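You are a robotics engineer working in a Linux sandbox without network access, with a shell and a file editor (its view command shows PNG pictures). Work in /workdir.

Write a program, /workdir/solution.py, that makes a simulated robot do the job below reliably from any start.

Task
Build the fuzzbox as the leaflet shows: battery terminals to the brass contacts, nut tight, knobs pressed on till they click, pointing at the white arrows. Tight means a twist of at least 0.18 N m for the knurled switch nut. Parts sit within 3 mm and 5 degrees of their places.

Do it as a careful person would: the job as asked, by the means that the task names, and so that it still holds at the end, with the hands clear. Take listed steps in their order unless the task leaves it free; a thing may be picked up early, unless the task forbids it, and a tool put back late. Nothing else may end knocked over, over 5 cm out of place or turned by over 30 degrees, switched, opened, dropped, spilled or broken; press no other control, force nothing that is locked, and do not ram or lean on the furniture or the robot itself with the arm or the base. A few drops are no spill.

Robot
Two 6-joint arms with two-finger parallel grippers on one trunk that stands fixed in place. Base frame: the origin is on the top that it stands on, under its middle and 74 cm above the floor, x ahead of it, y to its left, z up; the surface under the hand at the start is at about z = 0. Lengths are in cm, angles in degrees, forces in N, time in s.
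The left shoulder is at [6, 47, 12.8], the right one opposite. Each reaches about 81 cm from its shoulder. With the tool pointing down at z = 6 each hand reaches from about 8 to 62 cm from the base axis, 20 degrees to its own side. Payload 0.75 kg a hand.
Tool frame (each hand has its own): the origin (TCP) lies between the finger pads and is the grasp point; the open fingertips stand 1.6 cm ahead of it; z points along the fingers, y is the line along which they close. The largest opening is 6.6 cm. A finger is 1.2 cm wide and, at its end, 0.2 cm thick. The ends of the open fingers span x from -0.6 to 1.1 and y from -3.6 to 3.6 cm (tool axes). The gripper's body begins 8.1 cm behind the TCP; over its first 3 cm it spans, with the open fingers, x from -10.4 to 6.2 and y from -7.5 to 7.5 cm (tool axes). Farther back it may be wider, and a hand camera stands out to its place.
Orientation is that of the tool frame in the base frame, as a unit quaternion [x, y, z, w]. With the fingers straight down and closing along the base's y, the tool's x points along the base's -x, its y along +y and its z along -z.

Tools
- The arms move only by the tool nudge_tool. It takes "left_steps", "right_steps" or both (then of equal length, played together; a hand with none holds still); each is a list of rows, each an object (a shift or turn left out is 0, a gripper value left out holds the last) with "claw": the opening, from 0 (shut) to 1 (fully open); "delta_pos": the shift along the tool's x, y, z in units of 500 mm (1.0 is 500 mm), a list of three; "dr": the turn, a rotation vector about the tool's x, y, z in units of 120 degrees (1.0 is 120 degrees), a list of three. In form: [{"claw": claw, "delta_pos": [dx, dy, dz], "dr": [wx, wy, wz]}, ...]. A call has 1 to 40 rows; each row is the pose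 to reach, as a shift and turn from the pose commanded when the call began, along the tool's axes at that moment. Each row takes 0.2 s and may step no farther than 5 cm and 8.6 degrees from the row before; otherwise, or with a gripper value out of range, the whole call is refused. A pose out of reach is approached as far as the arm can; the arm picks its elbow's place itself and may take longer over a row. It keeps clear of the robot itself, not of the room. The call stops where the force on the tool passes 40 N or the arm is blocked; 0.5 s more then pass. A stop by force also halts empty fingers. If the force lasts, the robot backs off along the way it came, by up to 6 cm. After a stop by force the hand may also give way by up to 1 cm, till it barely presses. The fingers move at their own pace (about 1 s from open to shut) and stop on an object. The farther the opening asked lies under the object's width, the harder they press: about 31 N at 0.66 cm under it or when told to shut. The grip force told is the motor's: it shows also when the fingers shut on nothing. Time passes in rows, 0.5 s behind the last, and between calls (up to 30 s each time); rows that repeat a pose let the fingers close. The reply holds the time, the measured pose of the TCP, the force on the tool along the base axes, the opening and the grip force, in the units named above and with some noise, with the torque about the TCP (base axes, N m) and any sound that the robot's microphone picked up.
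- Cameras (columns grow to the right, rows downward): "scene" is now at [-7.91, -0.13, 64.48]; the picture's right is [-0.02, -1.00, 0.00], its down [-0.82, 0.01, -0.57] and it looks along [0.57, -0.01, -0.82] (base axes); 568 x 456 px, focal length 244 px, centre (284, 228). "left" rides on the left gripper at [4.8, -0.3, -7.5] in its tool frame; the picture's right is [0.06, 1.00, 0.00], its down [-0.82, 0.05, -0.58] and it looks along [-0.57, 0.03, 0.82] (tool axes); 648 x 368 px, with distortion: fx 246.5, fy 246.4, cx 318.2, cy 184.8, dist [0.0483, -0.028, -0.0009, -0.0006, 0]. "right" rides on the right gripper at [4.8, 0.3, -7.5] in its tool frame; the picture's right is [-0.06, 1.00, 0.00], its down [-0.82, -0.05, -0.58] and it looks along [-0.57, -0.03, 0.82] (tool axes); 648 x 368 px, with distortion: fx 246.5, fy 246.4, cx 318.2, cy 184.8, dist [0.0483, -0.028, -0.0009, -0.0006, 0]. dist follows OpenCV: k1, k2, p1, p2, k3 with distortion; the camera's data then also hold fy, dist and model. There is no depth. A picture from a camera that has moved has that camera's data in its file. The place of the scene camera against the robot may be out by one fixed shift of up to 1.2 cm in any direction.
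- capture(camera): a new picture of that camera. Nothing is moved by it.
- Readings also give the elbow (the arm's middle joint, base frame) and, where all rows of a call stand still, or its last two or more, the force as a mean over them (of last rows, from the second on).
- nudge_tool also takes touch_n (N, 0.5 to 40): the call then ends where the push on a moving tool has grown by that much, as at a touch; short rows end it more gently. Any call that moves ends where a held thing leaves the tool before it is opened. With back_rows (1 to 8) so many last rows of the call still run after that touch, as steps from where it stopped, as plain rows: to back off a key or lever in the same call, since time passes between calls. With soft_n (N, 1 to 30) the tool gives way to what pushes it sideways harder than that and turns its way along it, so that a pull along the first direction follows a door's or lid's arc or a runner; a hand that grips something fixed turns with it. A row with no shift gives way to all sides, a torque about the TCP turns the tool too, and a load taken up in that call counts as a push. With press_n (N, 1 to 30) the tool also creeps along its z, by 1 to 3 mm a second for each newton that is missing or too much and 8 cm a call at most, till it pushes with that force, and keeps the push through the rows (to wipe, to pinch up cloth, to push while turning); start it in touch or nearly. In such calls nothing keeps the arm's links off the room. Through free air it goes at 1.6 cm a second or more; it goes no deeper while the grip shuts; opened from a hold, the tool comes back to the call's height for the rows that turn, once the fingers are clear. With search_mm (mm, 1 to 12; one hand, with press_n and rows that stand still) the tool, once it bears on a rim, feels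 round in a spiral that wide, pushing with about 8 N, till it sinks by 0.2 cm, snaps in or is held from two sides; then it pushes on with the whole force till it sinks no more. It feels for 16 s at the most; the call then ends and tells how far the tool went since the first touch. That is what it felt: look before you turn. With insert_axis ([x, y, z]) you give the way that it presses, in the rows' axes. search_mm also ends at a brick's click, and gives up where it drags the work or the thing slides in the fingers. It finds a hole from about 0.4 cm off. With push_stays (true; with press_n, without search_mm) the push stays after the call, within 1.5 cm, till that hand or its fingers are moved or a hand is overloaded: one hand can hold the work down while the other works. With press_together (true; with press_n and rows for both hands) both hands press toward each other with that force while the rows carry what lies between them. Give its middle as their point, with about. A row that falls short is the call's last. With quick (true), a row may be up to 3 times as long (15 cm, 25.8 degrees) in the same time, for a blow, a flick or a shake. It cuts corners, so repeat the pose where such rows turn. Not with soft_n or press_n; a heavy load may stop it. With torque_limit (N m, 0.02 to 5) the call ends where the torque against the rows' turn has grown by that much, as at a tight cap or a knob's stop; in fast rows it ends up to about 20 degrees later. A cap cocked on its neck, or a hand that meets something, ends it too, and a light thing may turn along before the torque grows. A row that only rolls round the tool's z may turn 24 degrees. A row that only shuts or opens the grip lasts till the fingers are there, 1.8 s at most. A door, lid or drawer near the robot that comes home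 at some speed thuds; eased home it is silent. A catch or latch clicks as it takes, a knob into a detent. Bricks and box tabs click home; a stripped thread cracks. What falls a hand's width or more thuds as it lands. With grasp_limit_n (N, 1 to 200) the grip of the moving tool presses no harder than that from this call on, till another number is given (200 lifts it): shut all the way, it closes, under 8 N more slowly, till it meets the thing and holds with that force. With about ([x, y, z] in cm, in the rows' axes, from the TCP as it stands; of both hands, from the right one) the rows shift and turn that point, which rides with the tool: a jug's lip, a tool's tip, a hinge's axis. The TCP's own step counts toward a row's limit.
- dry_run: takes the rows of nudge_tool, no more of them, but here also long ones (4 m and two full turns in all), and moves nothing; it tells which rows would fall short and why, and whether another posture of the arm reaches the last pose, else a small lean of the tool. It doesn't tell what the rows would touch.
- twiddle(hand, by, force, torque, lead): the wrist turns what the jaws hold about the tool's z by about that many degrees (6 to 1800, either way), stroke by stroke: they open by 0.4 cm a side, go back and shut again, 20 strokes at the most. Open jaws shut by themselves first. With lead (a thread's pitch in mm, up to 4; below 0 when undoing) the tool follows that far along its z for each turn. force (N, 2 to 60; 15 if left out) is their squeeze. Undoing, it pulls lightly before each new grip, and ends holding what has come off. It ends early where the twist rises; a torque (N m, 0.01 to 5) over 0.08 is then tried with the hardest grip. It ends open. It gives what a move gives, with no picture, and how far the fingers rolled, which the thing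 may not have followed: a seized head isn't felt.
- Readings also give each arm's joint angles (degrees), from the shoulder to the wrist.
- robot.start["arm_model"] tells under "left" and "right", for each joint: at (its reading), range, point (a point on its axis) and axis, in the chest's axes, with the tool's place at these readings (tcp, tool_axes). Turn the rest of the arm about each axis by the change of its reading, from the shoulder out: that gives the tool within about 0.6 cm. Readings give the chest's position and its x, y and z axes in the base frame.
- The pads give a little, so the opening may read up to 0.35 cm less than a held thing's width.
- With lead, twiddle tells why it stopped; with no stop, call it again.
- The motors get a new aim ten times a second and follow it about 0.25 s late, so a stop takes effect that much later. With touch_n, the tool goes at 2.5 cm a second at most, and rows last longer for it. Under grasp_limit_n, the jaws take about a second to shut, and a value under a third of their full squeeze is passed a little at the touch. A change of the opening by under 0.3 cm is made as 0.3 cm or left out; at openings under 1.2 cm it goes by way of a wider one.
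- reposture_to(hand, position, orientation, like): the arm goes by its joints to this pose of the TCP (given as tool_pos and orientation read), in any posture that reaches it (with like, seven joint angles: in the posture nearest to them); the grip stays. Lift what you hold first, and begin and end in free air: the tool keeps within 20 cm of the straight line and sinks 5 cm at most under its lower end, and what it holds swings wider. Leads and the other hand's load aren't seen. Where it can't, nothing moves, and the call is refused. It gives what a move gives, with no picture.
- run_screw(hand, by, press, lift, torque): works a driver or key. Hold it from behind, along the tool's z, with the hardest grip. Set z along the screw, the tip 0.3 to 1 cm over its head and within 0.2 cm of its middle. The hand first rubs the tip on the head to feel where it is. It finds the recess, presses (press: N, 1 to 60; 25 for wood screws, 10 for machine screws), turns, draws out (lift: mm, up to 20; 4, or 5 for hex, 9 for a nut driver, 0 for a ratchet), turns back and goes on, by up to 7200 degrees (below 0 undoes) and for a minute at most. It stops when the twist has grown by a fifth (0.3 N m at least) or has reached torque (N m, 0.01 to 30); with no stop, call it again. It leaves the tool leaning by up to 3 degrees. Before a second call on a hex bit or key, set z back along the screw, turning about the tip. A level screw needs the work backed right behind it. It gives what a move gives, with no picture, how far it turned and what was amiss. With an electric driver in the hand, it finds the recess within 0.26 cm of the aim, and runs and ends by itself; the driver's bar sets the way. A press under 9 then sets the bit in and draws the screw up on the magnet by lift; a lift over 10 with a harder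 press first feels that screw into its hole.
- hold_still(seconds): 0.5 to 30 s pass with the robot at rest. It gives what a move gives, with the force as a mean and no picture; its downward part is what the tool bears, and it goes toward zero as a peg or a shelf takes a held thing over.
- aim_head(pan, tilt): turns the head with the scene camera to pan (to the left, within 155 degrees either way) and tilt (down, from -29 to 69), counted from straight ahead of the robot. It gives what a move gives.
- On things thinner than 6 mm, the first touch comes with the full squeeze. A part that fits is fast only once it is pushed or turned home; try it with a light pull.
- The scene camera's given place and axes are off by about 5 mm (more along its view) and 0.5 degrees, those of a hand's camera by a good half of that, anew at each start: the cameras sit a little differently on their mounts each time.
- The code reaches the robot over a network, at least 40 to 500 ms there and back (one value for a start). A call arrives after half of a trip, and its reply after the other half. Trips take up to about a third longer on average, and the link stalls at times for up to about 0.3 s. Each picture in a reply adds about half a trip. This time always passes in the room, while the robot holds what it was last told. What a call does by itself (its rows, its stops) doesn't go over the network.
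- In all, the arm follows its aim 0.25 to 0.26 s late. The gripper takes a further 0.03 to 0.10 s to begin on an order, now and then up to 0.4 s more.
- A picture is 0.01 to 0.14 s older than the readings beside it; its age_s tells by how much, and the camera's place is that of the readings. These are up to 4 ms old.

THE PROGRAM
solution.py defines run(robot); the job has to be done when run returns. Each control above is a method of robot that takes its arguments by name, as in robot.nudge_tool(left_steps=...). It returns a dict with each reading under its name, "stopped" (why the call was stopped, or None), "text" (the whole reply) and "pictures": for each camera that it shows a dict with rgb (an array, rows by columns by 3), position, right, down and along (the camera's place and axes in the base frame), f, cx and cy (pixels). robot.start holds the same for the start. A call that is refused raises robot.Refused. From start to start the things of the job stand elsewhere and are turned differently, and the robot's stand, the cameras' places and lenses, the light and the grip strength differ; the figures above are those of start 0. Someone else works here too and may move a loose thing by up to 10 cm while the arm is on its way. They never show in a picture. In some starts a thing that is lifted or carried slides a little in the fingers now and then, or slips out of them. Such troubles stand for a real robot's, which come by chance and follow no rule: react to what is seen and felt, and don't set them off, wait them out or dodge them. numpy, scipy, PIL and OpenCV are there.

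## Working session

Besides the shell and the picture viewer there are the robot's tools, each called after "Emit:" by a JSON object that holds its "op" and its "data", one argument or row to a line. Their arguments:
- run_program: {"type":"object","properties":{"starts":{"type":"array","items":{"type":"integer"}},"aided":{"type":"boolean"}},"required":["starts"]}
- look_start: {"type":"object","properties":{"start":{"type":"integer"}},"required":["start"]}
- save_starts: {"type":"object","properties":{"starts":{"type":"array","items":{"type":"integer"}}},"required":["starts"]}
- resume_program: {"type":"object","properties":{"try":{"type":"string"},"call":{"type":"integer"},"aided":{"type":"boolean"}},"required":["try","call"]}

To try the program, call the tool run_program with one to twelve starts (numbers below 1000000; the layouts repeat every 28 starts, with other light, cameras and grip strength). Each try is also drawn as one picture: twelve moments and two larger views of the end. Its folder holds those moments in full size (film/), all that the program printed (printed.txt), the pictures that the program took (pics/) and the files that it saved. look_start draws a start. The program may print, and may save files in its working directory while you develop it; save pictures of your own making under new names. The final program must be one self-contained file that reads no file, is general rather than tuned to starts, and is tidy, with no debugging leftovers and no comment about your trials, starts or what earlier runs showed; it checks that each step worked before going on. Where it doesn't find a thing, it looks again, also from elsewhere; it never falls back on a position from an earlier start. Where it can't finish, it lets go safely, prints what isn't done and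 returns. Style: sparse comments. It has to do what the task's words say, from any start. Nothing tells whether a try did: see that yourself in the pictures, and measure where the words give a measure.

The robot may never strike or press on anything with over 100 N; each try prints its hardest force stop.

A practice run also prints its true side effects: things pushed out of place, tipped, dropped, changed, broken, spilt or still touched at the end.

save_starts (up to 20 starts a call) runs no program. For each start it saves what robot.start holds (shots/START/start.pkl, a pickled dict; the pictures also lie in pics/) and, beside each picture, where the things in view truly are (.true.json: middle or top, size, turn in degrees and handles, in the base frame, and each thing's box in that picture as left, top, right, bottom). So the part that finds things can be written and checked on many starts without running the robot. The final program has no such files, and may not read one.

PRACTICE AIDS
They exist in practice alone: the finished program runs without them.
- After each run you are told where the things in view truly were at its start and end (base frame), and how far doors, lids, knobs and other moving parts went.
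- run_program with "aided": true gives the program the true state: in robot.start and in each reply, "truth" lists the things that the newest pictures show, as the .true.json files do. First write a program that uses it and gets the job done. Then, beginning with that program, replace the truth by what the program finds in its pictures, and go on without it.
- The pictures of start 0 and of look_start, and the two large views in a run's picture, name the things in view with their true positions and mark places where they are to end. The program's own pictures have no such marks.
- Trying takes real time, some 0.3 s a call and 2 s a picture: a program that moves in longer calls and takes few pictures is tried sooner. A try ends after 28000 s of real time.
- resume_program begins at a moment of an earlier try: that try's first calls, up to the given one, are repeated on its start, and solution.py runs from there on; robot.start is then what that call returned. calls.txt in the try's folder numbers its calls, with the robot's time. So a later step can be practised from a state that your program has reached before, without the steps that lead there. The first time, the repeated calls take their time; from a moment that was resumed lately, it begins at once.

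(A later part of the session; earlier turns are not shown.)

```bash
cd /workdir && wc -l src/* && cat src/1_geom.py src/2_models.py
```

```text
  107 src/1_geom.py
  212 src/2_models.py
  190 src/3_vision.py
  150 src/3b_plan.py
  130 src/4_belief.py
  258 src/5_arm.py
  334 src/6_job.py
  549 src/7_steps.py
 1930 total
"""Builds the fuzzbox: battery, circuit board, cover, switch nut and three knobs.

Lengths are in cm and angles in degrees. Parts are found by colour, then measured by fitting the
edges of small solid models to the hand cameras' pictures. One Kalman filter holds the parts' poses
and the errors of the arms and cameras, so that every picture also calibrates the robot.
"""
from contextlib import suppress
from functools import partial
from itertools import product

import cv2
import numpy as np
from scipy.optimize import least_squares
from scipy.spatial.transform import Rotation

RAD = np.pi / 180


class Trouble(Exception):
    pass


# ---------------------------------------------------------------- poses

def rot(v):
    return Rotation.from_rotvec(v, degrees=True).as_matrix()


def rotvec(R):
    return Rotation.from_matrix(R).as_rotvec(degrees=True)


def pose(p=(0, 0, 0), R=np.eye(3)):
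    T = np.eye(4)
    T[:3, 3], T[:3, :3] = p, R
    return T


def flat(x=0, y=0, z=0, yaw=0):
    return pose((x, y, z), rot([0, 0, yaw]))


def hand_down(p, yaw, pitch=0):
    """Tool pose with the fingers down; at yaw 0 the camera is on the robot's side."""
    return pose(p, rot([0, 0, yaw]) @ rot([0, 180 - pitch, 0]))


def raised(T, height):
    return pose((0, 0, height)) @ T


def backed(T, distance):
    """A tool pose drawn back as steeply upward as what lies between its open fingers allows."""
    return pose(distance * unit([0, 0, 1] - T[2, 1] * T[:3, 1])) @ T


def inv(T):
    return pose(-T[:3, :3].T @ T[:3, 3], T[:3, :3].T)


def apply(T, points):
    return np.asarray(points, float) @ T[:3, :3].T + T[:3, 3]


def bump(T, step):
    return T @ pose(step[:3], rot(step[3:]))


def gap(A, B):
    """The step, in the axes of A, that bumps A to B."""
    D = inv(A) @ B
    return np.r_[D[:3, 3], rotvec(D[:3, :3])]


def adjoint(T):
    """Turns a small step of T's parent frame into the step that T makes in its own axes."""
    R, p = T[:3, :3], T[:3, 3]
    A = np.zeros((6, 6))
    A[:3, :3] = A[3:, 3:] = R.T
    A[:3, 3:] = R.T @ np.cross(p, np.eye(3)) * RAD
    return A


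def heading(T):
    return np.arctan2(T[1, 0], T[0, 0]) / RAD


def tilt(T):
    return np.arccos(np.clip(T[2, 2], -1, 1)) / RAD


def wrap(angle):
    return (angle + 180) % 360 - 180


def norm(v):
    return np.linalg.norm(v, axis=-1)


def unit(v):
    return v / np.maximum(norm(v), 1e-9)[..., None]


def spread(*sigmas):
    return np.diag(np.square(sigmas, dtype=float))


# ---------------------------------------------------------------- solid models

def tone(rgb):
    """Log brightness and two log colour ratios: a colour cast only shifts them."""
    r, g, b = np.moveaxis(np.log(np.asarray(rgb, np.float32) + 12), -1, 0)
    return np.stack([(r + g + b) / 3, r - b, g - (r + b) / 2], -1)


# typical colour, spread of brightness, spread of hue
PAINTS = {
    "any": ((128, 128, 128), 9, 9),
    "mat": ((72, 105, 138), .3, .08),
    "wood": ((190, 160, 120), .35, .1),
    "plate": ((150, 138, 132), .6, .08),
    "black": ((33, 31, 32), .35, .2),
    "blue": ((30, 42, 110), .4, .15),
    "brass": ((160, 115, 40), .6, .15),
    "steel": ((130, 125, 122), 1.2, .2),
    "tin": ((140, 125, 112), .5, .1),
    "mirror": ((128, 128, 128), 9, 9),
    "green": ((25, 78, 35), .35, .15),
    "orange": ((235, 115, 40), .3, .15),
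    "yellow": ((225, 200, 55), .35, .15),
    "white": ((235, 230, 225), .2, .08),
    "finger": ((40, 36, 35), .35, 2),
    "light": ((140, 140, 140), .4, 2),
}
PAINT = {name: i for i, name in enumerate(PAINTS)}
TONE = tone([colour for colour, _, _ in PAINTS.values()])
TONE_VAR = np.square([(light, hue, .7 * hue) for _, light, hue in PAINTS.values()])


def line_points(ends):
    points, tangents = [], []
    for a, b in ends:
        n = int(norm(b - a) / .16 + .513) + 1
        points.append(a + (b - a) * ((np.arange(n) + .5) / n)[:, None])
        tangents.append(np.tile(unit(b - a), (n, 1)))
    return np.vstack(points), np.vstack(tangents)


class Solid:
    """A convex body between two level polygons, both given anticlockwise; edges: how far they count in a fit."""

    def __init__(self, paint, low, high, edges=True):
        self.paint, self.edges = PAINT[paint], edges
        self.low, self.high = low, high = np.array(low, float), np.array(high, float)
        self.z = low[0, 2], high[0, 2]
        self.thin = self.z[1] - self.z[0] < .05
        sides = unit(np.cross(np.roll(low, -1, 0) - low, high - low))
        self.normals = np.vstack([sides, [0, 0, 1], [0, 0, -1]])
        self.offsets = np.r_[(sides * low).sum(1), self.z[1], -self.z[0]]
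        self.points, self.tangents = self.rims()

    def rims(self):
        ends = list(zip(self.high, np.roll(self.high, -1, 0)))
        if not self.thin:
            ends += [*zip(self.low, np.roll(self.low, -1, 0)), *zip(self.low, self.high)]
        return line_points(ends)

    def outline(self, eye):
        return self.points, self.tangents


class Cone(Solid):
    def __init__(self, paint, x, y, r0, r1, z0, z1, edges=True):
        self.axis, self.radii = np.array([x, y], float), (r0, r1)
        angles = np.linspace(0, 2 * np.pi, 24 if r0 > .6 else 14, endpoint=False)
        grow = 2 / (1 + np.cos(angles[1] / 2))
        super().__init__(paint, self.ring(grow * r0, z0, angles), self.ring(grow * r1, z1, angles), edges)

    def ring(self, r, z, angles):
        return np.c_[self.axis + r * np.c_[np.cos(angles), np.sin(angles)], np.full(len(angles), z)]

    def rims(self):
        points, tangents = [], []
        for r, z in list(zip(self.radii, self.z))[int(self.thin):]:
            angles = np.linspace(0, 2 * np.pi, int(r * 41.3) + 6, endpoint=False)
            points.append(self.ring(r, z, angles))
            tangents.append(np.c_[-np.sin(angles), np.cos(angles), 0 * angles])
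        return np.vstack(points), np.vstack(tangents)

    def outline(self, eye):
        if self.thin:
            return self.points, self.tangents
        (r0, r1), (z0, z1), away = self.radii, self.z, eye[:2] - self.axis
        cosine = (r0 + (r1 - r0) * (eye[2] - z0) / (z1 - z0)) / max(norm(away), 1e-6)
        angles = np.arctan2(away[1], away[0]) + np.array([1, -1]) * np.arccos(np.clip(cosine, -1, 1))
        points, tangents = line_points(zip(self.ring(r0, z0, angles), self.ring(r1, z1, angles)))
        return np.vstack([self.points, points]), np.vstack([self.tangents, tangents])


class Hole(Cone):
    """A hole in a level face, of which only the near rim shows sharply."""

    def __init__(self, x, radius, z):
        super().__init__("mirror", x, 0, radius, radius, z, z + .005)

    def outline(self, eye):
        near = (self.points[:, :2] - self.axis) @ (eye[:2] - self.axis) > 0
        return self.points[near], self.tangents[near]


def oblong(x0, x1, y0, y1, z):
    (x0, x1), (y0, y1) = sorted((x0, x1)), sorted((y0, y1))
    return [(x0, y0, z), (x1, y0, z), (x1, y1, z), (x0, y1, z)]


def box(paint, x0, x1, y0, y1, z0, z1, edges=True):
    return Solid(paint, oblong(x0, x1, y0, y1, z0), oblong(x0, x1, y0, y1, z1), edges)


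def decal(paint, corners, z):
    return Solid(paint, [(x, y, z) for x, y in corners], [(x, y, z + .005) for x, y in corners])


# Each part has its origin under its middle. On the base, +x is the switch's end and +y the arrows' side.
PLATE_TOP, POST_TOP, PIN_TOP, BUTTON_TOP, COVER_HEIGHT = .3, 2.12, 3.12, 5.63, 3.4
SHAFTS, SWITCH = (-5.6, -2.2, 1.2), 5.6
BOARD_X, BATTERY_X = -1.9, -2.5
THREAD, PITCH = .58, .1


def base_model():
    model = [box("mat", -8, 8, -2.9, 2.9, 0, PLATE_TOP - .02, edges=False),
             box("plate", -8, 8, -2.9, 2.9, PLATE_TOP - .02, PLATE_TOP),
             box("blue", SWITCH - .87, SWITCH + .87, -.87, .87, PLATE_TOP, 3.375),
             Cone("steel", SWITCH, 0, .6, .6, 3.375, 4.65),
             Cone("steel", SWITCH, 0, .4, .4, 4.65, 5.15),
             Cone("steel", SWITCH, 0, .5, .5, 5.15, BUTTON_TOP - .12),
             Cone("steel", SWITCH, 0, .5, .35, BUTTON_TOP - .12, BUTTON_TOP),
             box("black", .03, .3, -1.67, 1.67, PLATE_TOP, 1.11),
             box("black", -5.28, -5, -1.41, 1.41, PLATE_TOP, 1.59)]
    for side in (1, -1):
        model += [box("black", -1.06, .3, side * 1.41, side * 1.67, PLATE_TOP, 1.11),
                  box("black", -5.28, -3.91, side * 1.41, side * 1.67, PLATE_TOP, 1.11),
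                  box("brass", -5.45, -5.01, side * .17, side * 1.1, .69, 2)]
        for end in (1, -1):
            model += [Cone("any", BOARD_X + end * 4.9, side * 1.6, .42, .42, PLATE_TOP, POST_TOP, edges=False),
                      box("any", end * 7.1, end * 7.7, side * 2, side * 2.6, PLATE_TOP, .8, edges=False)]
        model.append(Cone("any", BOARD_X + side * 4.9, 1.6, .22, .15, POST_TOP, PIN_TOP, edges=False))
    return model


def battery_model():
    return [box("yellow", -2.05, 2.4, -1.3, 1.3, 0, 1.67),
            Solid("yellow", oblong(-2.05, 2.4, -1.3, 1.3, 1.67), oblong(-1.97, 2.32, -1.22, 1.22, 1.75)),
            box("black", -1.97, -.68, -1.24, 1.24, 1.75, 1.755),
            box("any", -2.4, -2.05, -1, 1, .45, 1.3, edges=False),
            box("any", -.5, 2.05, -1.05, 1.05, 1.75, 1.755, edges=False)]


def board_model():
    model = [box("green", -5.5, 5.5, -2.2, 2.2, 0, .16)]
    for x in np.subtract(SHAFTS, BOARD_X):
        model += [Cone("any", x, 0, .8, .8, .16, 1.14, edges=False),
                  Cone("tin", x, 0, .8, .8, 1.14, 1.17),
                  Cone("brass", x, 0, .4, .4, 1.17, 1.67),
                  Cone("steel", x, 0, .29, .29, 1.67, 2.55),
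                  Cone("steel", x, 0, .29, .15, 2.55, 2.9)]
    return model + [Cone("any", x, -.85, .3, .3, .16, 1, edges=False) for x in (-2, 1.45, 4.7)]


def cover_model():
    top, shoulder = COVER_HEIGHT, COVER_HEIGHT - .21
    model = [box("orange", -7.97, 7.97, -2.87, 2.87, 0, shoulder, edges=.12),
             Solid("orange", oblong(-7.97, 7.97, -2.87, 2.87, shoulder), oblong(-7.76, 7.76, -2.66, 2.66, top), edges=.12),
             box("any", -7.75, 7.75, -2.65, 2.65, -.005, 0, edges=False),
             Hole(SWITCH, .64, top)]
    for x in SHAFTS:
        model += [Hole(x, .49, top), decal("white", [(x, 1.205), (x + .475, 2.262), (x - .475, 2.262)], top)]
    return model


def nut_model():
    return [Cone("any", 0, 0, 1.32, 1.32, 0, 1.19, edges=False),
            Cone("mirror", 0, 0, 1.33, 1.33, 1.19, 1.2),
            Cone("any", 0, 0, .645, .645, 1.2, 1.205)]


def knob_model():
    return [Cone("black", 0, 0, 1, .89, 0, 1.7), box("white", -.115, .115, 0, .92, 1.7, 1.71)]


def finger_section(side, opening, z):
    """Corners of a finger's cross section at height z of the tool frame."""
    x0, x1, y0, y1 = np.array([-.127, .866, -.025, .1]) + (1.7 - z) * np.array([-.362, .224, .102, .39])
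    return oblong(x0, x1, side * (opening / 2 + y0), side * (opening / 2 + y1), z)


def fingers_model(opening):
    model = [box("light", -90, 90, -90, 90, 30, 31, edges=False)]
    for side in (1, -1):
        model += [Solid("finger", finger_section(side, opening, -1.4), finger_section(side, opening, 1.7)),
                  box("any", -3, 4, side * (opening / 2 - .2), side * (opening / 2 + 3), -5, -1.3, edges=False)]
    return model


def cast(scene, eye, rays):
    """Distance to, and paint of, the first solid along each ray."""
    nearest, paint = np.full(len(rays), np.inf), np.zeros(len(rays), int)
    for model, T in scene:
        origin, directions = apply(inv(T), eye), (rays @ T[:3, :3]).T
        for solid in model:
            slope = solid.normals @ directions
            t = (solid.offsets - solid.normals @ origin)[:, None] / np.where(abs(slope) < 1e-9, 1e-9, slope)
            enter, leave = np.where(slope < 0, t, -np.inf).max(0), np.where(slope < 0, np.inf, t).min(0)
            hit = (enter < leave) & (enter > 0) & (enter < nearest)
            nearest[hit], paint[hit] = enter[hit], solid.paint
    return nearest, paint
```

```bash
cd /workdir && cat src/3_vision.py src/3b_plan.py
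```

```text
# ---------------------------------------------------------------- pictures

def sample(image, uv):
    grid = uv.astype(np.float32).reshape(len(uv), -1, 2)
    values = cv2.remap(image, grid[..., 0], grid[..., 1], cv2.INTER_LINEAR, borderMode=cv2.BORDER_REPLICATE)
    return values.reshape(*uv.shape[:-1], -1)


def fill_hull(mask, uv):
    cv2.fillConvexPoly(mask, cv2.convexHull(np.round(uv).astype(np.int32)), 1)


def camera_pose(picture):
    axes = np.array([picture["right"], picture["down"], picture["along"]]).T
    return pose(picture["position"], Rotation.from_matrix(axes).as_matrix())


class View:
    def __init__(self, picture):
        self.image = picture["rgb"].astype(np.float32)
        self.tone = tone(cv2.GaussianBlur(self.image, (0, 0), .7))
        self.focal = np.array([picture["f"], picture.get("fy", picture["f"])])
        self.centre = np.array([picture["cx"], picture["cy"]])
        self.distortion = np.array(picture.get("dist", np.zeros(5)), float)
        self.T = camera_pose(picture)
        self.free = np.ones(self.image.shape[:2], bool)

    def pixels(self, points):
        u, v = np.moveaxis(points[..., :2] / np.maximum(points[..., 2:], .3), -1, 0)
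        k1, k2, p1, p2, k3 = self.distortion
        r2 = np.minimum(u * u + v * v, 3)
        radial = 1 + r2 * (k1 + r2 * (k2 + r2 * k3))
        return self.centre + self.focal * np.stack([u * radial + 2 * p1 * u * v + p2 * (r2 + 2 * u * u),
                                                    v * radial + 2 * p2 * u * v + p1 * (r2 + 2 * v * v)], -1)

    def project(self, points):
        return self.pixels(apply(inv(self.T), points))

    def rays(self, uv):
        K = np.array([[self.focal[0], 0, self.centre[0]], [0, self.focal[1], self.centre[1]], [0, 0, 1]])
        xy = cv2.undistortPoints(np.array(uv, float).reshape(-1, 1, 2), K, self.distortion).reshape(-1, 2)
        return np.c_[xy, np.ones(len(xy))] @ self.T[:3, :3].T

    def on_level(self, uv, z):
        rays = self.rays(uv)
        return self.T[:3, 3] + rays * (z - self.T[2, 3]) / np.minimum(rays[:, 2:], -1e-3)

    def shows(self, uv):
        size = np.array(self.free.shape[::-1])
        i = np.clip(np.round(uv).astype(int), 0, size - 1)
        return ((uv > 3) & (uv < size - 4)).all(-1) & self.free[i[..., 1], i[..., 0]]

    def hide_fingers(self, hand, opening):
        mask = np.zeros(self.free.shape, np.uint8)
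        for side in (1, -1):
            wedge = finger_section(side, opening, 1.7) + finger_section(side, opening, -4.6)
            root = [(x, side * y, z) for x, z in ((1.8, -2.4), (-2.4, -4.6)) for y in (opening / 2 + .7, 12)]
            for corners in (wedge, root):
                fill_hull(mask, self.project(apply(hand, corners)))
        self.free = cv2.dilate(mask, np.ones((9, 9), np.uint8)) == 0


class Edges:
    """The edge points of a model that a view should show, with the colour step across each."""

    def __init__(self, view, model, T, others, spacing=2.5):
        eye, to_camera = view.T[:3, 3], inv(view.T) @ T
        solids = [solid for solid in model if solid.edges]
        outlines = [solid.outline(apply(inv(T), eye)) for solid in solids]
        points, tangents = (np.vstack(column) for column in zip(*outlines))
        own, trust = np.repeat([(solid.paint, solid.edges) for solid in solids], [len(p) for p, _ in outlines], 0).T
        seen = apply(to_camera, points)
        uv = view.pixels(seen)
        along = view.pixels(seen + .01 * tangents @ to_camera[:3, :3].T) - uv
        index = np.flatnonzero((seen[:, 2] > 2) & view.shows(uv) & (norm(along) * seen[:, 2] > .002 * view.focal[0]))

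        world = apply(T, points[index])
        depth, rays = norm(world - eye), unit(world - eye)
        across = unit(np.cross(rays, tangents[index] @ T[:3, :3].T))
        probes = rays + np.array([-2.4, -.6, .6, 2.4])[:, None, None] / view.focal[0] * across
        hit, paint = (a.reshape(4, -1) for a in cast([(model, T), *others], eye, probes.reshape(-1, 3)))
        paint[np.isinf(hit)] = PAINT["mat"]
        a, b, nearest = paint[1], paint[2], hit[1:3].min(0)
        step = TONE[b] - TONE[a]
        weights = step / (TONE_VAR[a] + TONE_VAR[b])
        contrast = (weights * step).sum(1)
        shiny = (a == PAINT["mirror"]) != (b == PAINT["mirror"])
        keep = np.flatnonzero((paint[0] == a) & (paint[3] == b) & ((contrast > 1.4) | shiny) & (abs(nearest - depth) < .3)
                              & ((a == own[index]) | (b == own[index])))
        cells = np.round(uv[index[keep]] / spacing).astype(int) @ [1, 1000] + (a[keep] * 30 + b[keep]) * 10 ** 6
        keep = keep[np.unique(cells, return_index=True)[1]]

        self.view, self.index = view, index[keep]
        self.points, self.uv, self.trust = points[self.index], uv[self.index], trust[self.index]
        self.weights, self.shiny = weights[keep] / np.maximum(contrast[keep, None], 1), shiny[keep]
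        normals = unit(along[self.index] @ [[0, 1], [-1, 0]])
        outward = ((view.project(world[keep] + .01 * across[keep]) - self.uv) * normals).sum(1)
        self.normals = normals * np.sign(outward)[:, None]

    def rise(self, steps):
        """How much of the expected colour step there is; at a mirror's rim any step counts."""
        return np.where(self.shiny[:, None], 1.2 * norm(steps), (steps * self.weights[:, None]).sum(2))

    def profiles(self, image, uv, reach):
        offsets = np.arange(-reach, reach + .25, .5)
        line = uv[:, None] + offsets[:, None] * self.normals[:, None]
        sideways = (self.normals @ [[0, 1], [-1, 0]])[:, None]
        return offsets, sum(sample(image, line + k * sideways) for k in (-1, 0, 1)) / 3

    def measure(self, reach):
        """How far along its normal each edge lies in the picture, and whether it is there at all."""
        offsets, tones = self.profiles(self.view.tone, self.uv, reach + 1.5)
        rise, offsets = self.rise(tones[:, 6:] - tones[:, :-6]), offsets[3:-3]
        peaks = np.zeros_like(rise)
        peaks[:, 1:-1] = rise[:, 1:-1] * (rise[:, 1:-1] >= rise[:, :-2]) * (rise[:, 1:-1] > rise[:, 2:])
        best = np.argmax(np.minimum(peaks, .9) * np.exp(-.5 * (offsets / reach) ** 2), 1)
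        shift = offsets[best]
        for _ in range(2):
            _, colours = self.profiles(self.view.image, self.uv + shift[:, None] * self.normals, 2.25)
            before = colours[:, :2].mean(1)
            jump = colours[:, -2:].mean(1) - before
            past = ((colours.mean(1) - before) * jump).sum(1) / np.maximum((jump * jump).sum(1), 1)
            shift = shift + np.clip(5 * (.5 - past), -1, 1)
        clear = (peaks[np.arange(len(best)), best] > .2) & (norm(jump) > 10)
        return shift, clear & self.view.shows(self.uv + shift[:, None] * self.normals)

    def linearise(self, T):
        to_camera = inv(self.view.T) @ T
        seen = apply(to_camera, self.points)
        uv = self.view.pixels(seen)
        slope = np.stack([((self.view.pixels(seen + .01 * axis) - uv) * self.normals).sum(1) / .01
                          for axis in to_camera[:3, :3].T], 1)
        return ((uv - self.uv) * self.normals).sum(1), np.c_[slope, np.cross(self.points, slope) * RAD]


class Fit:
    """The pose of a model that best fits a view's edges and a prior pose with covariance."""

    def __init__(self, view, model, prior, covariance, others=(), turns=None):
        self.T, self.info = prior, np.zeros((6, 6))
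        self.count = self.share = self.merit = self.surprise = 0
        stiffness = np.linalg.inv(covariance)
        edges = Edges(view, model, prior, others, spacing=5)
        if len(edges.uv) < 6:
            return
        slope = edges.linearise(prior)[1]
        doubt = np.sqrt(np.percentile(((slope @ covariance) * slope).sum(1), 80))
        if turns is None:
            step = min(10, 5 / RAD / (np.ptp(edges.uv, axis=0).max() / 2))
            count = int(2.5 * np.sqrt(covariance[5, 5]) / step + .5)
            turns = step * np.arange(-count, count + 1)
        if doubt > 1.5 or len(turns) > 1:
            self.search(view, model, others, stiffness, np.clip(3 * doubt, 8, 90), turns)
        for reach in (6, 4, 2.5, 2.5):
            edges = Edges(view, model, self.T, others)
            if len(edges.uv) < 8:
                return
            shift, clear = edges.measure(reach)
            for scale in np.maximum(1.3 * reach / np.array([1, 2, 3, 3]), 1.7):
                now, slope = edges.linearise(self.T)
                miss = shift - now
                weight = edges.trust * clear * np.maximum(1 - (miss / scale) ** 2, 0) ** 2
                weight *= 4 / max(1, weight.sum() / 40)
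                info = slope.T @ (slope * weight[:, None])
                pull = slope.T @ (weight * miss) - stiffness @ gap(prior, self.T)
                self.T = bump(self.T, np.linalg.solve(info + stiffness, pull))
        self.edges, self.found, self.info = edges, clear & (abs(miss) < 1.2), info
        self.count, self.share, self.merit = self.found.sum(), self.found.mean(), (self.found - .4).sum()
        step = gap(prior, self.T)
        self.surprise = np.sqrt(step @ stiffness @ step)

    def search(self, view, model, others, stiffness, reach, turns):
        steps = 2. * np.arange(-(reach // 2), reach // 2 + 1)
        shifts = np.stack(np.meshgrid(steps, steps), -1).reshape(-1, 2)
        soft, prior, best = cv2.GaussianBlur(view.tone, (0, 0), 1), self.T, -1
        for turn in turns:
            T = prior @ flat(yaw=turn)
            edges = Edges(view, model, T, others, spacing=5)
            if len(edges.uv) < 6:
                continue
            uv, across = edges.uv[:, None] + shifts, 2 * edges.normals[:, None]
            rise = edges.rise(sample(soft, uv + across) - sample(soft, uv - across))
            score = (np.clip(rise, -.1, .6) * view.shows(uv)).mean(0) * (1 - .15 * (norm(shifts) / reach) ** 2)
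            if score.max() > best:
                best, slope = score.max(), edges.linearise(T)[1]
                weighted = slope.T * 4 / len(slope)
                pull = weighted @ edges.normals @ shifts[score.argmax()]
                self.T = bump(T, np.linalg.solve(weighted @ slope + stiffness, pull))


class Plan:
    """A view laid out as seen from above, in which things are told apart by colour and size."""

    CELL, CORNER, SHAPE = .2, np.array([2., -46.]), (300, 480)

    def __init__(self, view, level):
        cells = np.moveaxis(np.indices(self.SHAPE), 0, -1)
        points = np.dstack([self.CORNER + self.CELL * cells, np.full(self.SHAPE, level)])
        seen = apply(inv(view.T), points)
        uv = view.pixels(seen)
        self.eye, self.level = view.T[:3, 3], level
        self.shown = view.shows(uv) & (seen[..., 2] > .5 * norm(seen))
        tones = tone(cv2.GaussianBlur(sample(view.image, uv), (0, 0), .6))
        bluish = self.shown & (tones[..., 1] < -.2) & (tones[..., 2] < .2) & (tones[..., 0] > 3.8)
        if bluish.sum() > 500:
            tones += TONE[PAINT["mat"]] - np.median(tones[bluish], 0)
        self.light, self.warm, self.green = np.moveaxis(tones, -1, 0)
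        matted = self.shown & (abs(self.warm - TONE[PAINT["mat"], 1]) < .24) & (abs(self.green - .05) < .14)
        self.mat = np.zeros(self.SHAPE, np.uint8)
        pieces = [piece for piece in self.pieces(matted, 5) if len(piece) > 1000]
        if pieces:
            fill_hull(self.mat, np.vstack(pieces)[:, ::-1])
        around = cv2.medianBlur(np.clip(40 * self.light, 0, 255).astype(np.uint8), 41) / 40
        self.light = self.light - around
        self.dark = (self.light < -.4) & (self.warm > -.45)
        self.odd = (cv2.erode(self.mat, np.ones((5, 5), np.uint8)) > 0) & (~matted | self.dark)

    @staticmethod
    def pieces(mask, least_width=2, join=1):
        mask = cv2.morphologyEx(mask.astype(np.uint8), cv2.MORPH_CLOSE, np.ones((join, join), np.uint8))
        count, labels = cv2.connectedComponents(cv2.morphologyEx(mask, cv2.MORPH_OPEN, np.ones((least_width,) * 2)))
        return [np.argwhere(labels == i) for i in range(1, count)]

    def patches(self, name):
        coloured = {"cover": (self.warm > .9) & (self.green < .27),
                    "battery": (self.warm > .4) & (self.green > .28),
                    "circuit board": (self.warm < .3) & (self.green > .35)}
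        if name in coloured:
            return self.pieces(coloured[name] & self.shown, 3, 7)
        taken = np.zeros(self.SHAPE, np.uint8)
        for other in coloured:
            for cells in self.patches(other):
                if len(cells) > 100:
                    fill_hull(taken, cells[:, ::-1])
        mask = self.odd | self.dark & (name == "knob")
        return self.pieces(mask & self.shown & (cv2.dilate(taken, np.ones((7, 7), np.uint8)) == 0), 4, 5)

    def spots(self, name, far_edge=np.inf, leeway=1.3):
        """Middle and long direction of each patch that may be the named thing, likeliest first."""
        area, spots = {"base": 100, "cover": 110, "circuit board": 45, "battery": 10, "nut": 8, "knob": 4}[name], []
        for cells in self.patches(name):
            xy = self.CORNER + self.CELL * cells
            middle, (width, length), angle = cv2.minAreaRect(xy.astype(np.float32))
            misfit = abs(np.log(len(cells) * self.CELL ** 2 / area))
            if name in ("nut", "knob"):
                at = tuple(cells.T)
                misfit += max(0, abs(np.log((length + .2) / (width + .2))) - .4) + .6 * (1 - self.mat[at].mean())
                misfit += 2 * (np.median(self.warm[at]) > .3)
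                misfit += .8 * ((np.percentile(self.light[at], 20) < -.27) != (name == "knob"))
            if misfit < leeway and middle[0] < far_edge:
                spots.append((misfit, np.array(middle), angle + 90 * (length > width)))
        return [spot[1:] for spot in sorted(spots, key=lambda spot: spot[0])]

    def far_edge(self):
        return self.CORNER[0] + self.CELL * np.flatnonzero(self.mat.sum(1) > 50).max(initial=0)

    def cells(self, xy):
        return np.clip(np.round((xy - self.CORNER) / self.CELL).astype(int), 0, np.subtract(self.SHAPE, 1))

    def free_places(self, part):
        """Level poses on the mat, each with the room that a part would have round it there."""
        own = np.zeros(self.SHAPE, np.uint8)
        fill_hull(own, self.cells(self.shadow(part.corners()))[:, ::-1])
        free = self.mat * (~self.odd | (cv2.dilate(own, np.ones((9, 9), np.uint8)) > 0))
        room = self.CELL * cv2.distanceTransform(free, cv2.DIST_L2, 3)
        spine = np.outer(np.linspace(-.5, .5, 5), (part.size[0], 0, 0))
        places = [flat(*xy, yaw=yaw) for xy in self.CORNER + 10 * self.CELL * np.argwhere(room[::10, ::10] > 3)
                  for yaw in range(0, 360, 30)]
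        return [(T, room[tuple(self.cells(apply(T, spine)[:, :2]).T)].min() - part.size[1] / 2) for T in places]

    def extents(self, name, near, radius):
        """Directions in which a thing's outline is seen, and how far it reaches along them."""
        patches = [cells for cells in self.patches(name) if norm(self.CORNER + self.CELL * cells.mean(0) - near) < radius]
        if not patches:
            return np.zeros((0, 2)), np.zeros(0)
        cells, angles = np.vstack(patches), np.arange(0, 360, 15) * RAD
        directions = np.c_[np.cos(angles), np.sin(angles)]
        tips = cells[(cells @ directions.T).argmax(0)]
        seen = cv2.erode(self.shown.astype(np.uint8), np.ones((7, 7), np.uint8))[tuple(tips.T)] > 0
        return directions[seen], ((self.CORNER + self.CELL * tips) * directions).sum(1)[seen]

    def shadow(self, points):
        return (self.eye + (points - self.eye) * (self.eye[2] - self.level) / (self.eye[2] - points[:, 2:]))[:, :2]


def poses_from_outlines(plans, part, rough, ground):
    """Poses, each with its covariance, at which a part casts the outlines in the plans: lying on a face, or propped up."""
    corners = np.vstack([part.model[0].low, part.model[0].high])
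    middle = corners.mean(0)
    extents = [plan.extents(part.name, rough[:2, 3], norm(corners - middle).max() + 1.5) for plan in plans]
    if sum(len(reach) for _, reach in extents) < 20:
        return []

    def misses(step, place, turn, free):
        points = apply(bump(place, free * step) @ turn, corners - middle)
        beyond = np.concatenate([(plan.shadow(points) @ directions.T).max(0) - reach
                                 for plan, (directions, reach) in zip(plans, extents)])
        return np.r_[np.where(beyond > 0, .3 * np.tanh(beyond / .3), beyond), step / 300]

    def distinct(rolls, free):
        found, poses = [], []
        for yaw, turn in product((0, 60, 120), [pose(R=rot([roll, 0, 0])) for roll in rolls]):
            place = flat(*rough[:2, 3], ground - apply(turn, corners - middle)[:, 2].min(), heading(rough) + yaw)
            best = least_squares(misses, np.zeros(6), args=(place, turn, free), loss="soft_l1", f_scale=.2, x_scale=[1] * 3 + [20] * 3)
            found.append((best.cost, bump(place, free * best.x) @ turn))
        for _, T in sorted(found, key=lambda pair: pair[0]):
            if all(norm(gap(other, T)[3:]) > 10 for other in poses):
                poses += [T @ pose(R=rot(turn)) for turn in np.vstack([np.zeros(3), 180 * np.eye(3)])]
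        return [T @ pose(-middle) for T in poses]

    lying = [grounded(part, T, ground) for roll in (0, 90) for T in distinct([roll], np.array([1, 1, 0, 0, 0, 1]))[:4]]
    level = [adjoint(pose(-apply(T, middle)) @ T) for T in lying]
    return ([(T, A @ spread(.4, .4, .05, .3, .3, 4) @ A.T) for T, A in zip(lying, level)]
            + [(T, spread(.3, .3, .4, 6, 4, 4)) for T in distinct([10, 55, 100, 145], np.ones(6))[:8]])


def grounded(part, T, ground):
    return raised(T, ground - part.vertices(T)[:, 2].min())


def off_colour(view, model, T, others):
    """How much of a model, glare aside, doesn't show its paint in a view."""
    uv = np.argwhere(view.free[::5, ::5])[:, ::-1] * 5
    rays, eye = view.rays(uv), view.T[:3, 3]
    depth, paint = cast([(model, T)], eye, rays)
    on = np.flatnonzero(np.isfinite(depth))
    on = on[cast(others, eye, rays[on])[0] > depth[on]]
    tones = view.tone[uv[on, 1], uv[on, 0]]
    misfit = ((tones - TONE[paint[on]]) ** 2 / TONE_VAR[paint[on]]).sum(1)
    return np.clip(misfit / 15 - 1, 0, 1) @ (tones[:, 0] < 5.2)


def fit_views(views, model, T, covariance, others):
    """Fits one pose to several views; gives how well edges and colours agree, the pose, and how well the edges alone do."""
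    between_views = spread(.05, .05, .05, .5, .5, .5)
    for view in views + views:
        fit = Fit(view, model, T, covariance, others, [0])
        T, covariance = fit.T, np.linalg.inv(np.linalg.inv(covariance) + fit.info) + between_views
    merit = sum(Fit(view, model, T, between_views, others, [0]).merit for view in views)
    return merit - sum(off_colour(view, model, T, others) for view in views), T, merit
```

```bash
cd /workdir && cat src/4_belief.py src/5_arm.py
```

```text
# ---------------------------------------------------------------- estimation

FULLY_OPEN = 6.6
PAD = np.array([.33, 0, 1.2])


class Frame:
    """A pose with its derivative by the filter's state."""

    def __init__(self, T, slope):
        self.T, self.slope = T, slope

    def __matmul__(self, other):
        return Frame(self.T @ other.T, adjoint(other.T) @ self.slope + other.slope)

    def inverse(self):
        T = inv(self.T)
        return Frame(T, -adjoint(T) @ self.slope)


class Belief:
    SIZE = 120
    MODEL_ERROR = spread(.015, .015, .03, .15, .15, .1)

    def __init__(self):
        self.x, self.P, self.used = np.zeros(self.SIZE), np.zeros((self.SIZE, self.SIZE)), 0

    def add(self, covariance):
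        slot = slice(self.used, self.used + 6)
        self.used += 6
        self.reset(slot, covariance)
        return slot

    def reset(self, slot, covariance):
        self.x[slot], self.P[slot], self.P[:, slot] = 0, 0, 0
        self.P[slot, slot] = covariance

    def fade(self, slot, keep, sigmas):
        self.x[slot] *= keep
        self.P[slot] *= keep[:, None]
        self.P[:, slot] *= keep
        self.P[slot, slot] += np.diag((1 - keep ** 2) * sigmas ** 2)

    def frame(self, T, slot):
        return Frame(bump(T, self.x[slot]), np.eye(self.SIZE)[slot])

    def covariance(self, frame):
        return frame.slope @ self.P @ frame.slope.T + spread(.004, .004, .004, .03, .03, .03)

    def update(self, frame, step, info):
        """Takes in a fit that moved a frame by step, with the information that its picture gave."""
        S = self.covariance(frame)
        soften = np.linalg.inv(np.eye(6) + info @ self.MODEL_ERROR)
        pull, info = soften @ (info @ step + np.linalg.solve(S, step)), soften @ info
        cross = self.P @ frame.slope.T
        gain = cross @ np.linalg.inv(np.eye(6) + info @ S)
        self.x += gain @ pull
        self.P -= gain @ info @ cross.T
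        self.P = (self.P + self.P.T) / 2


class Hold:
    """A way to grip a part, by a frame with y along the closing line and z toward the hand."""

    def __init__(self, width, point, yaw=0, roll=0, leans=(0, 8, -8, 15, -15, 22, -22)):
        self.width, self.point, self.leans = width, np.array(point, float), leans
        self.T = flat(*point, yaw) @ pose(R=rot([roll, 0, 0]))
        self.least = max(width - .6, width / 3)
        self.opening, self.wide = np.clip([width + 1.3, width + 4.2], 2, FULLY_OPEN)

    def grasp(self, yaw, lean):
        return self.T @ hand_down((0, 0, 0), yaw, lean) @ pose(-PAD)


class Part:
    """A thing whose pose is kept against its parent: the room, a hand or the base."""

    def __init__(self, belief, name, model, size, seat, entry=0., slack=0., holds=(), spare_holds=()):
        """seat: its place on the base; entry, slack: how far above that it can catch; spare holds serve to turn it over."""
        self.belief, self.name, self.model, self.size = belief, name, model, np.array(size, float)
        self.seat, self.entry, self.slack, self.holds, self.spare_holds = seat, entry, slack, holds, spare_holds
        self.round, self.long = size[0] == size[1], size[0] > 10
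        self.hold, self.origin, self.mounted, self.upset = None, None, False, False
        self.slot, self.parent, self.local = belief.add(np.zeros((6, 6))), None, None

    def lose(self):
        self.parent = self.local = None

    def put(self, local, covariance, parent=None):
        self.parent, self.local = parent, local
        self.belief.reset(self.slot, covariance)

    def loosen(self, covariance):
        self.belief.P[self.slot, self.slot] += covariance

    def turn(self, angle):
        self.belief.x[self.slot][5] += angle

    def frame(self):
        own = self.belief.frame(self.local, self.slot)
        return own if self.parent is None else self.parent.frame() @ own

    @property
    def T(self):
        return self.frame().T

    @property
    def relative(self):
        return bump(self.local, self.belief.x[self.slot])

    def corners(self, T=None):
        x, y, z = self.size / [2, 2, 1]
        return apply(self.T if T is None else T, oblong(-x, x, -y, y, 0) + oblong(-x, x, -y, y, z))

    def vertices(self, T=None):
        return apply(self.T if T is None else T, np.vstack([ring for solid in self.model for ring in (solid.low, solid.high)]))

    def room(self, points):
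        """How near the points come to its solids."""
        local = apply(inv(self.T), points)
        return min((local @ solid.normals.T - solid.offsets).max(1).min() for solid in self.model)

    def distance(self, points):
        local = apply(inv(self.T), points) - [0, 0, self.size[2] / 2]
        if self.round:
            local[:, 0], local[:, 1] = norm(local[:, :2]), 0
        outside = abs(local) - self.size / 2
        return norm(np.maximum(outside, 0)) + np.minimum(outside.max(1), 0)


# ---------------------------------------------------------------- arms

class Arm:
    """One arm: its kinematics, the errors of its readings, and moves that allow for its friction."""

    JOINTS = [0, 1, 3, 4, 5, 6]
    PLAY = np.array([.07, .1, .1, .15, .15, .15])
    # How far a joint stays behind its aim: by sag and by friction, each plus a part per cm of gravity's lever
    SAG, SAG_RATE = np.array([0, .1, -1.1, 0, .07, 0]), np.array([0, .027, -.024, .04, .02, 0])
    RUB, RUB_RATE = np.array([.2, .15, .4, .25, .32, .32]), np.array([0, -.018, -.005, 0, 0, 0])
    LEAST_REVERSAL = np.array([.04, .2, .1, .1, .1, .15])
    SOFTNESS = np.array([1, 1, .45, 2, 2, 2])

    def __init__(self, robot, side, belief):
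        self.robot, self.side, self.belief = robot, side, belief
        start = robot.start
        spec, chest = start["arm_model"][side], np.array(start["chest position"])
        self.q0, self.limits = (np.array(spec[key])[self.JOINTS] for key in ("at", "range"))
        self.pivots, self.axes = np.array(spec["point"])[self.JOINTS] + chest, unit(np.array(spec["axis"])[self.JOINTS])
        self.tool0 = pose(spec["tcp"] + chest, Rotation.from_matrix(np.transpose(spec["tool_axes"])).as_matrix())
        self.sense = -np.sign(self.axes[0, 2])
        self.mount = inv(self.read_pose(start)) @ camera_pose(start["pictures"][side])
        self.offsets = belief.add(spread(1.5, 2, 2, 2, 2, 2))
        self.flex = belief.add(spread(0, .015, .015, .02, .02, 0))
        self.play = belief.add(spread(*self.PLAY))
        into_camera = adjoint(self.mount)
        self.mount_error = belief.add(into_camera @ spread(.22, .22, .27, .3, .3, .3) @ into_camera.T)
        self.q, self.way, self.trim = self.q0, np.ones(6), np.zeros((2, 6))
        self.sent, self.adrift, self.clicked, self.twin = self.read_pose(start), True, False, None
        self.read(start)

    def read_pose(self, reply):
        return pose(reply[self.side + "_tool_pos"], Rotation.from_quat(reply[self.side + "_orientation"]).as_matrix())

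    def read(self, reply):
        self.opening, self.force = reply[self.side + "_gripper_width"], np.array(reply[self.side + "_ft_force"])
        self.twist = reply[self.side + "_wrist_torque"][2]
        self.listen(reply)
        self.stands_at(self.solve(self.read_pose(reply), np.array(reply[self.side + "_joint angles"])[self.JOINTS]))

    def listen(self, reply):
        self.clicked |= any(sound in str(reply.get("heard")) for sound in ("snap", "click"))

    def stands_at(self, q):
        travel = abs(q - self.q)
        self.belief.fade(self.play, np.exp(-travel / 25 - travel.max() / 100 - .3 * np.tanh(travel)), self.PLAY)
        self.q = q

    def forward(self, q):
        """The tool's pose, and its shift and turn per degree of each joint."""
        T, axes, pivots = np.eye(4), [], []
        for axis, pivot, R in zip(self.axes, self.pivots, rot(self.axes * (q - self.q0)[:, None])):
            axes.append(T[:3, :3] @ axis)
            pivots.append(apply(T, pivot))
            T = T @ pose(pivot - R @ pivot, R)
        T = T @ self.tool0
        return T, np.vstack([np.cross(axes, T[:3, 3] - pivots).T * RAD, np.transpose(axes)])

    def solve(self, T, q):
        for _ in range(25):
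            now, J = self.forward(q)
            miss = np.r_[T[:3, 3] - now[:3, 3], rotvec(T[:3, :3] @ now[:3, :3].T)]
            step = np.linalg.solve(J.T @ J + 1e-5 * np.eye(6), J.T @ miss)
            q = q + step / max(1, abs(step).max() / 20)
            if abs(step).max() < 1e-3:
                break
        return q

    def levers(self, q):
        return self.forward(q)[1][2] / RAD

    def error(self, q):
        """True minus read joint angles."""
        x = self.belief.x
        return x[self.offsets] + x[self.play] + x[self.flex] * (self.levers(q) + [0, 45, 30, 0, 0, 0])

    def frame(self):
        T, J = self.forward(self.q + self.error(self.q))
        J = np.vstack([T[:3, :3].T @ J[:3], T[:3, :3].T @ J[3:]])
        slope = np.zeros((6, Belief.SIZE))
        slope[:, self.offsets] = slope[:, self.play] = J
        slope[:, self.flex] = J * (self.levers(self.q) + [0, 45, 30, 0, 0, 0])
        return Frame(T, slope)

    @property
    def T(self):
        return self.frame().T

    def camera(self):
        return self.frame() @ self.belief.frame(self.mount, self.mount_error)

    def look(self):
        reply = self.robot.capture(camera=self.side)
        self.listen(reply)
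        view = View(reply["pictures"][self.side])
        view.T, view.arm = self.camera().T, self
        view.hide_fingers(self.T, self.opening)
        return view

    def joints_for(self, T, q):
        """The reading at which the tool truly stands at T, or None if that is out of easy reach."""
        true = self.solve(T, q + self.error(q))
        q = true - self.error(true - self.error(q))
        easy = (q > self.limits[:, 0] + 4).all() and (q < self.limits[:, 1] - 4).all() and q[2] > 8 and q[4] > 8
        return q if easy and norm(self.forward(true)[0][:3, 3] - T[:3, 3]) < .01 else None

    def outward(self, point):
        away = point[:2] - self.pivots[0, :2]
        return np.arctan2(away[1], away[0]) / RAD

    def wrist_roll(self, T):
        return wrap(heading(T) - 180 - self.outward(T[:3, 3]))

    def posture(self, T):
        """Like joints_for, from scratch: elbow up and the wrist not wound."""
        guess = [-self.sense * self.outward(T[:3, 3]), 10, 90, 0, 80, self.sense * self.wrist_roll(T)]
        return self.joints_for(T, np.array(guess))

    def reaches(self, T, bend=20):
        """Whether the tool can stand at T with the elbow still bent by so much."""
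        q = self.posture(T)
        return q is not None and (q + self.error(q))[2] > bend

    def leaned(self, T, bend=20):
        """T, with the fingers leaned from or toward the shoulder as far as the reach calls for."""
        sideways = rot([0, 0, self.outward(T[:3, 3])])[:, 1]
        for lean in sorted(range(-40, 41, 4), key=abs):
            hand = pose(T[:3, 3], rot(lean * sideways) @ T[:3, :3])
            if self.reaches(hand, bend):
                return hand
        raise Trouble(f"the {self.side} arm can't reach {np.round(T[:3, 3])}")

    def lag(self, q, way):
        levers = self.levers(q)
        return (self.SAG + self.SAG_RATE * levers + way * (self.RUB + self.RUB_RATE * levers)
                + np.where(way > 0, *self.trim))

    def path(self, stops, pace):
        """Joint readings along straight lines through the stops; the wrist rolls the way that is open."""
        T, q, path = self.T, self.q, []
        for stop in stops:
            stop = self.leaned(stop, 10)
            roll = self.wrist_roll(stop) + self.outward(stop[:3, 3]) - self.wrist_roll(T) - self.outward(T[:3, 3])
            rest = rotvec(stop[:3, :3] @ (rot([0, 0, roll]) @ T[:3, :3]).T)
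            shift, first, end = stop[:3, 3] - T[:3, 3], q, self.posture(stop)
            count = int(max(norm(shift) / 2.5, (abs(roll) + norm(rest)) / 6.5) / pace) + 1
            for s in np.arange(1, count + 1) / count:
                ahead = self.joints_for(pose(T[:3, 3] + s * shift, rot(s * rest) @ rot([0, 0, s * roll]) @ T[:3, :3]), q)
                if ahead is None:
                    ahead = first + s * (end - first)
                path += list(np.linspace(q, ahead, int(abs(ahead - q)[:3].max() / (8 * pace)) + 2)[1:])
                q = ahead
            T = stop
        return path

    def spare_shoulder(self, q, least):
        """Keeps the shoulder from rising, as its friction is the worst; a slight lean of the hand makes up for it."""
        J, others = self.forward(q)[1] * np.array([30, 30, 30, 1, 1, 1])[:, None], [0, 2, 3, 4, 5]
        more = np.clip(least - q[1], 0, 1.2)
        return q + more * np.insert(np.linalg.lstsq(J[:, others], -J[:, 1], rcond=None)[0], 1, 1)

    def move(self, *stops, pace=1., opening=None, sinking=False, touching=False, pushes=(0,)):
        """Goes through the stops, aiming each joint ahead by its friction and learning from what is left over.

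        It ends with a row for each push: degrees by which the shoulder bears down, the other joints keeping the force upright.
        """
        at, way, aims, before = self.q, self.way.copy(), [], self.q
        for q in self.path(stops, pace):
            if sinking or touching:
                q = self.spare_shoulder(q, self.q[1] + .01)
            turns_back = (q - at) * way < -self.LEAST_REVERSAL
            moves = turns_back | ((q - at) * way > 0)
            way = np.where(turns_back, -way, way)
            if touching or sinking and q[1] >= self.q[1]:
                way[1], moves[1] = 1, True
            at = np.where(moves, q, at)
            aims.append(at + self.lag(at, way) - way * self.LEAST_REVERSAL * ~moves)
        levers = self.levers(at)
        pressing = [aims[-1] + push * self.SOFTNESS * levers / levers[1] for push in pushes]
        stopped = self.send([self.forward(aim)[0] for aim in aims + pressing], opening)
        self.way = way
        if stopped:
            raise Trouble(stopped)
        if touching:
            return
        miss = aims[-1] - self.q - self.lag(self.q, way)
        if self.adrift or abs(miss).max() > 4:
            return self.resync()
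        telling = ((self.q - before) * way > .08) | (miss * way > 0)
        self.trim += telling * np.clip(miss, -.6, .6) * np.where([way > 0, way < 0], .35, .2)

    def reach(self, T, across=.15, along=.2, tries=3):
        """Comes down to T and mends what is left over."""
        for _ in range(tries):
            miss = T[:3, 3] - self.T[:3, 3]
            if norm(miss[:2]) < across and abs(miss[2]) < along and norm(gap(T, self.T)[3:]) < 1.5:
                break
            if miss[2] > along or norm(gap(T, self.T)[3:5]) > 1.2:
                self.move(raised(T, .6))
            self.move(T, sinking=True)

    def pulse(self, T, push):
        """Presses at T and eases off within one call, as a click is only heard during a call; False at the force limit."""
        try:
            self.move(T, touching=True, pushes=push * np.array([.4, .7, 1, 1, 1, 1, .5, 0]))
        except Trouble as trouble:
            if "force" not in str(trouble):
                raise
            return False
        return True

    def settled(self):
        """The aim that puts every joint in the middle of its friction, where it stays put best."""
        return self.forward(self.q + (self.lag(self.q, 1) + self.lag(self.q, -1)) / 2)[0]

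    def resync(self):
        """Gives the arm, which must be free to move, a known aim again."""
        aim = self.settled()
        with suppress(self.robot.Refused):
            self.read(self.robot.reposture_to(hand=self.side, position=list(aim[:3, 3]),
                                              orientation=list(Rotation.from_matrix(aim[:3, :3]).as_quat()),
                                              like=list(np.insert(self.q, 2, 0))))
            self.sent, self.adrift = aim, False

    def grip(self, opening):
        self.send([self.settled()] * (3 if opening else 6), opening)

    def roll(self, angle, step=20, **options):
        """Turns the wrist alone, clockwise from above; tells whether it was stopped."""
        turns = np.linspace(0, angle, int(np.ceil(abs(angle) / step)) + 1)[1:]
        self.way[5] = -self.sense * np.sign(angle)
        return self.command([np.r_[np.zeros(5), turn] for turn in turns], **options)

    def send(self, poses, opening=None):
        """Commands the poses in turn, in rows short enough for the robot; tells why it stopped, if it did."""
        rows, last = [], self.sent
        for T in poses:
            step = gap(last, T)
            count = int(max(norm(step[:3]) / 4.8, norm(step[3:]) / 8.3)) + 1
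            rows += [bump(last, step * (i + 1) / count) for i in range(count)]
            last = T
        for batch in np.array_split(rows, (len(rows) + 19) // 20):
            stopped = self.command([gap(self.sent, T) for T in batch], opening)
            if stopped:
                return stopped

    def command(self, steps, opening=None, **options):
        rows = [{"delta_pos": list(step[:3] / 50), "dr": list(step[3:] / 120)} for step in steps]
        if opening is not None:
            rows[0]["claw"] = float(np.clip(opening / FULLY_OPEN, 0, 1))
        reply = self.robot.nudge_tool(**{self.side + "_steps": rows}, **options)
        self.read(reply)
        self.sent = bump(self.sent, steps[-1])
        if reply["stopped"]:
            self.twin.read(reply)
            for arm in (self, self.twin):
                arm.sent, arm.adrift = arm.read_pose(reply), True
        return reply["stopped"]
```

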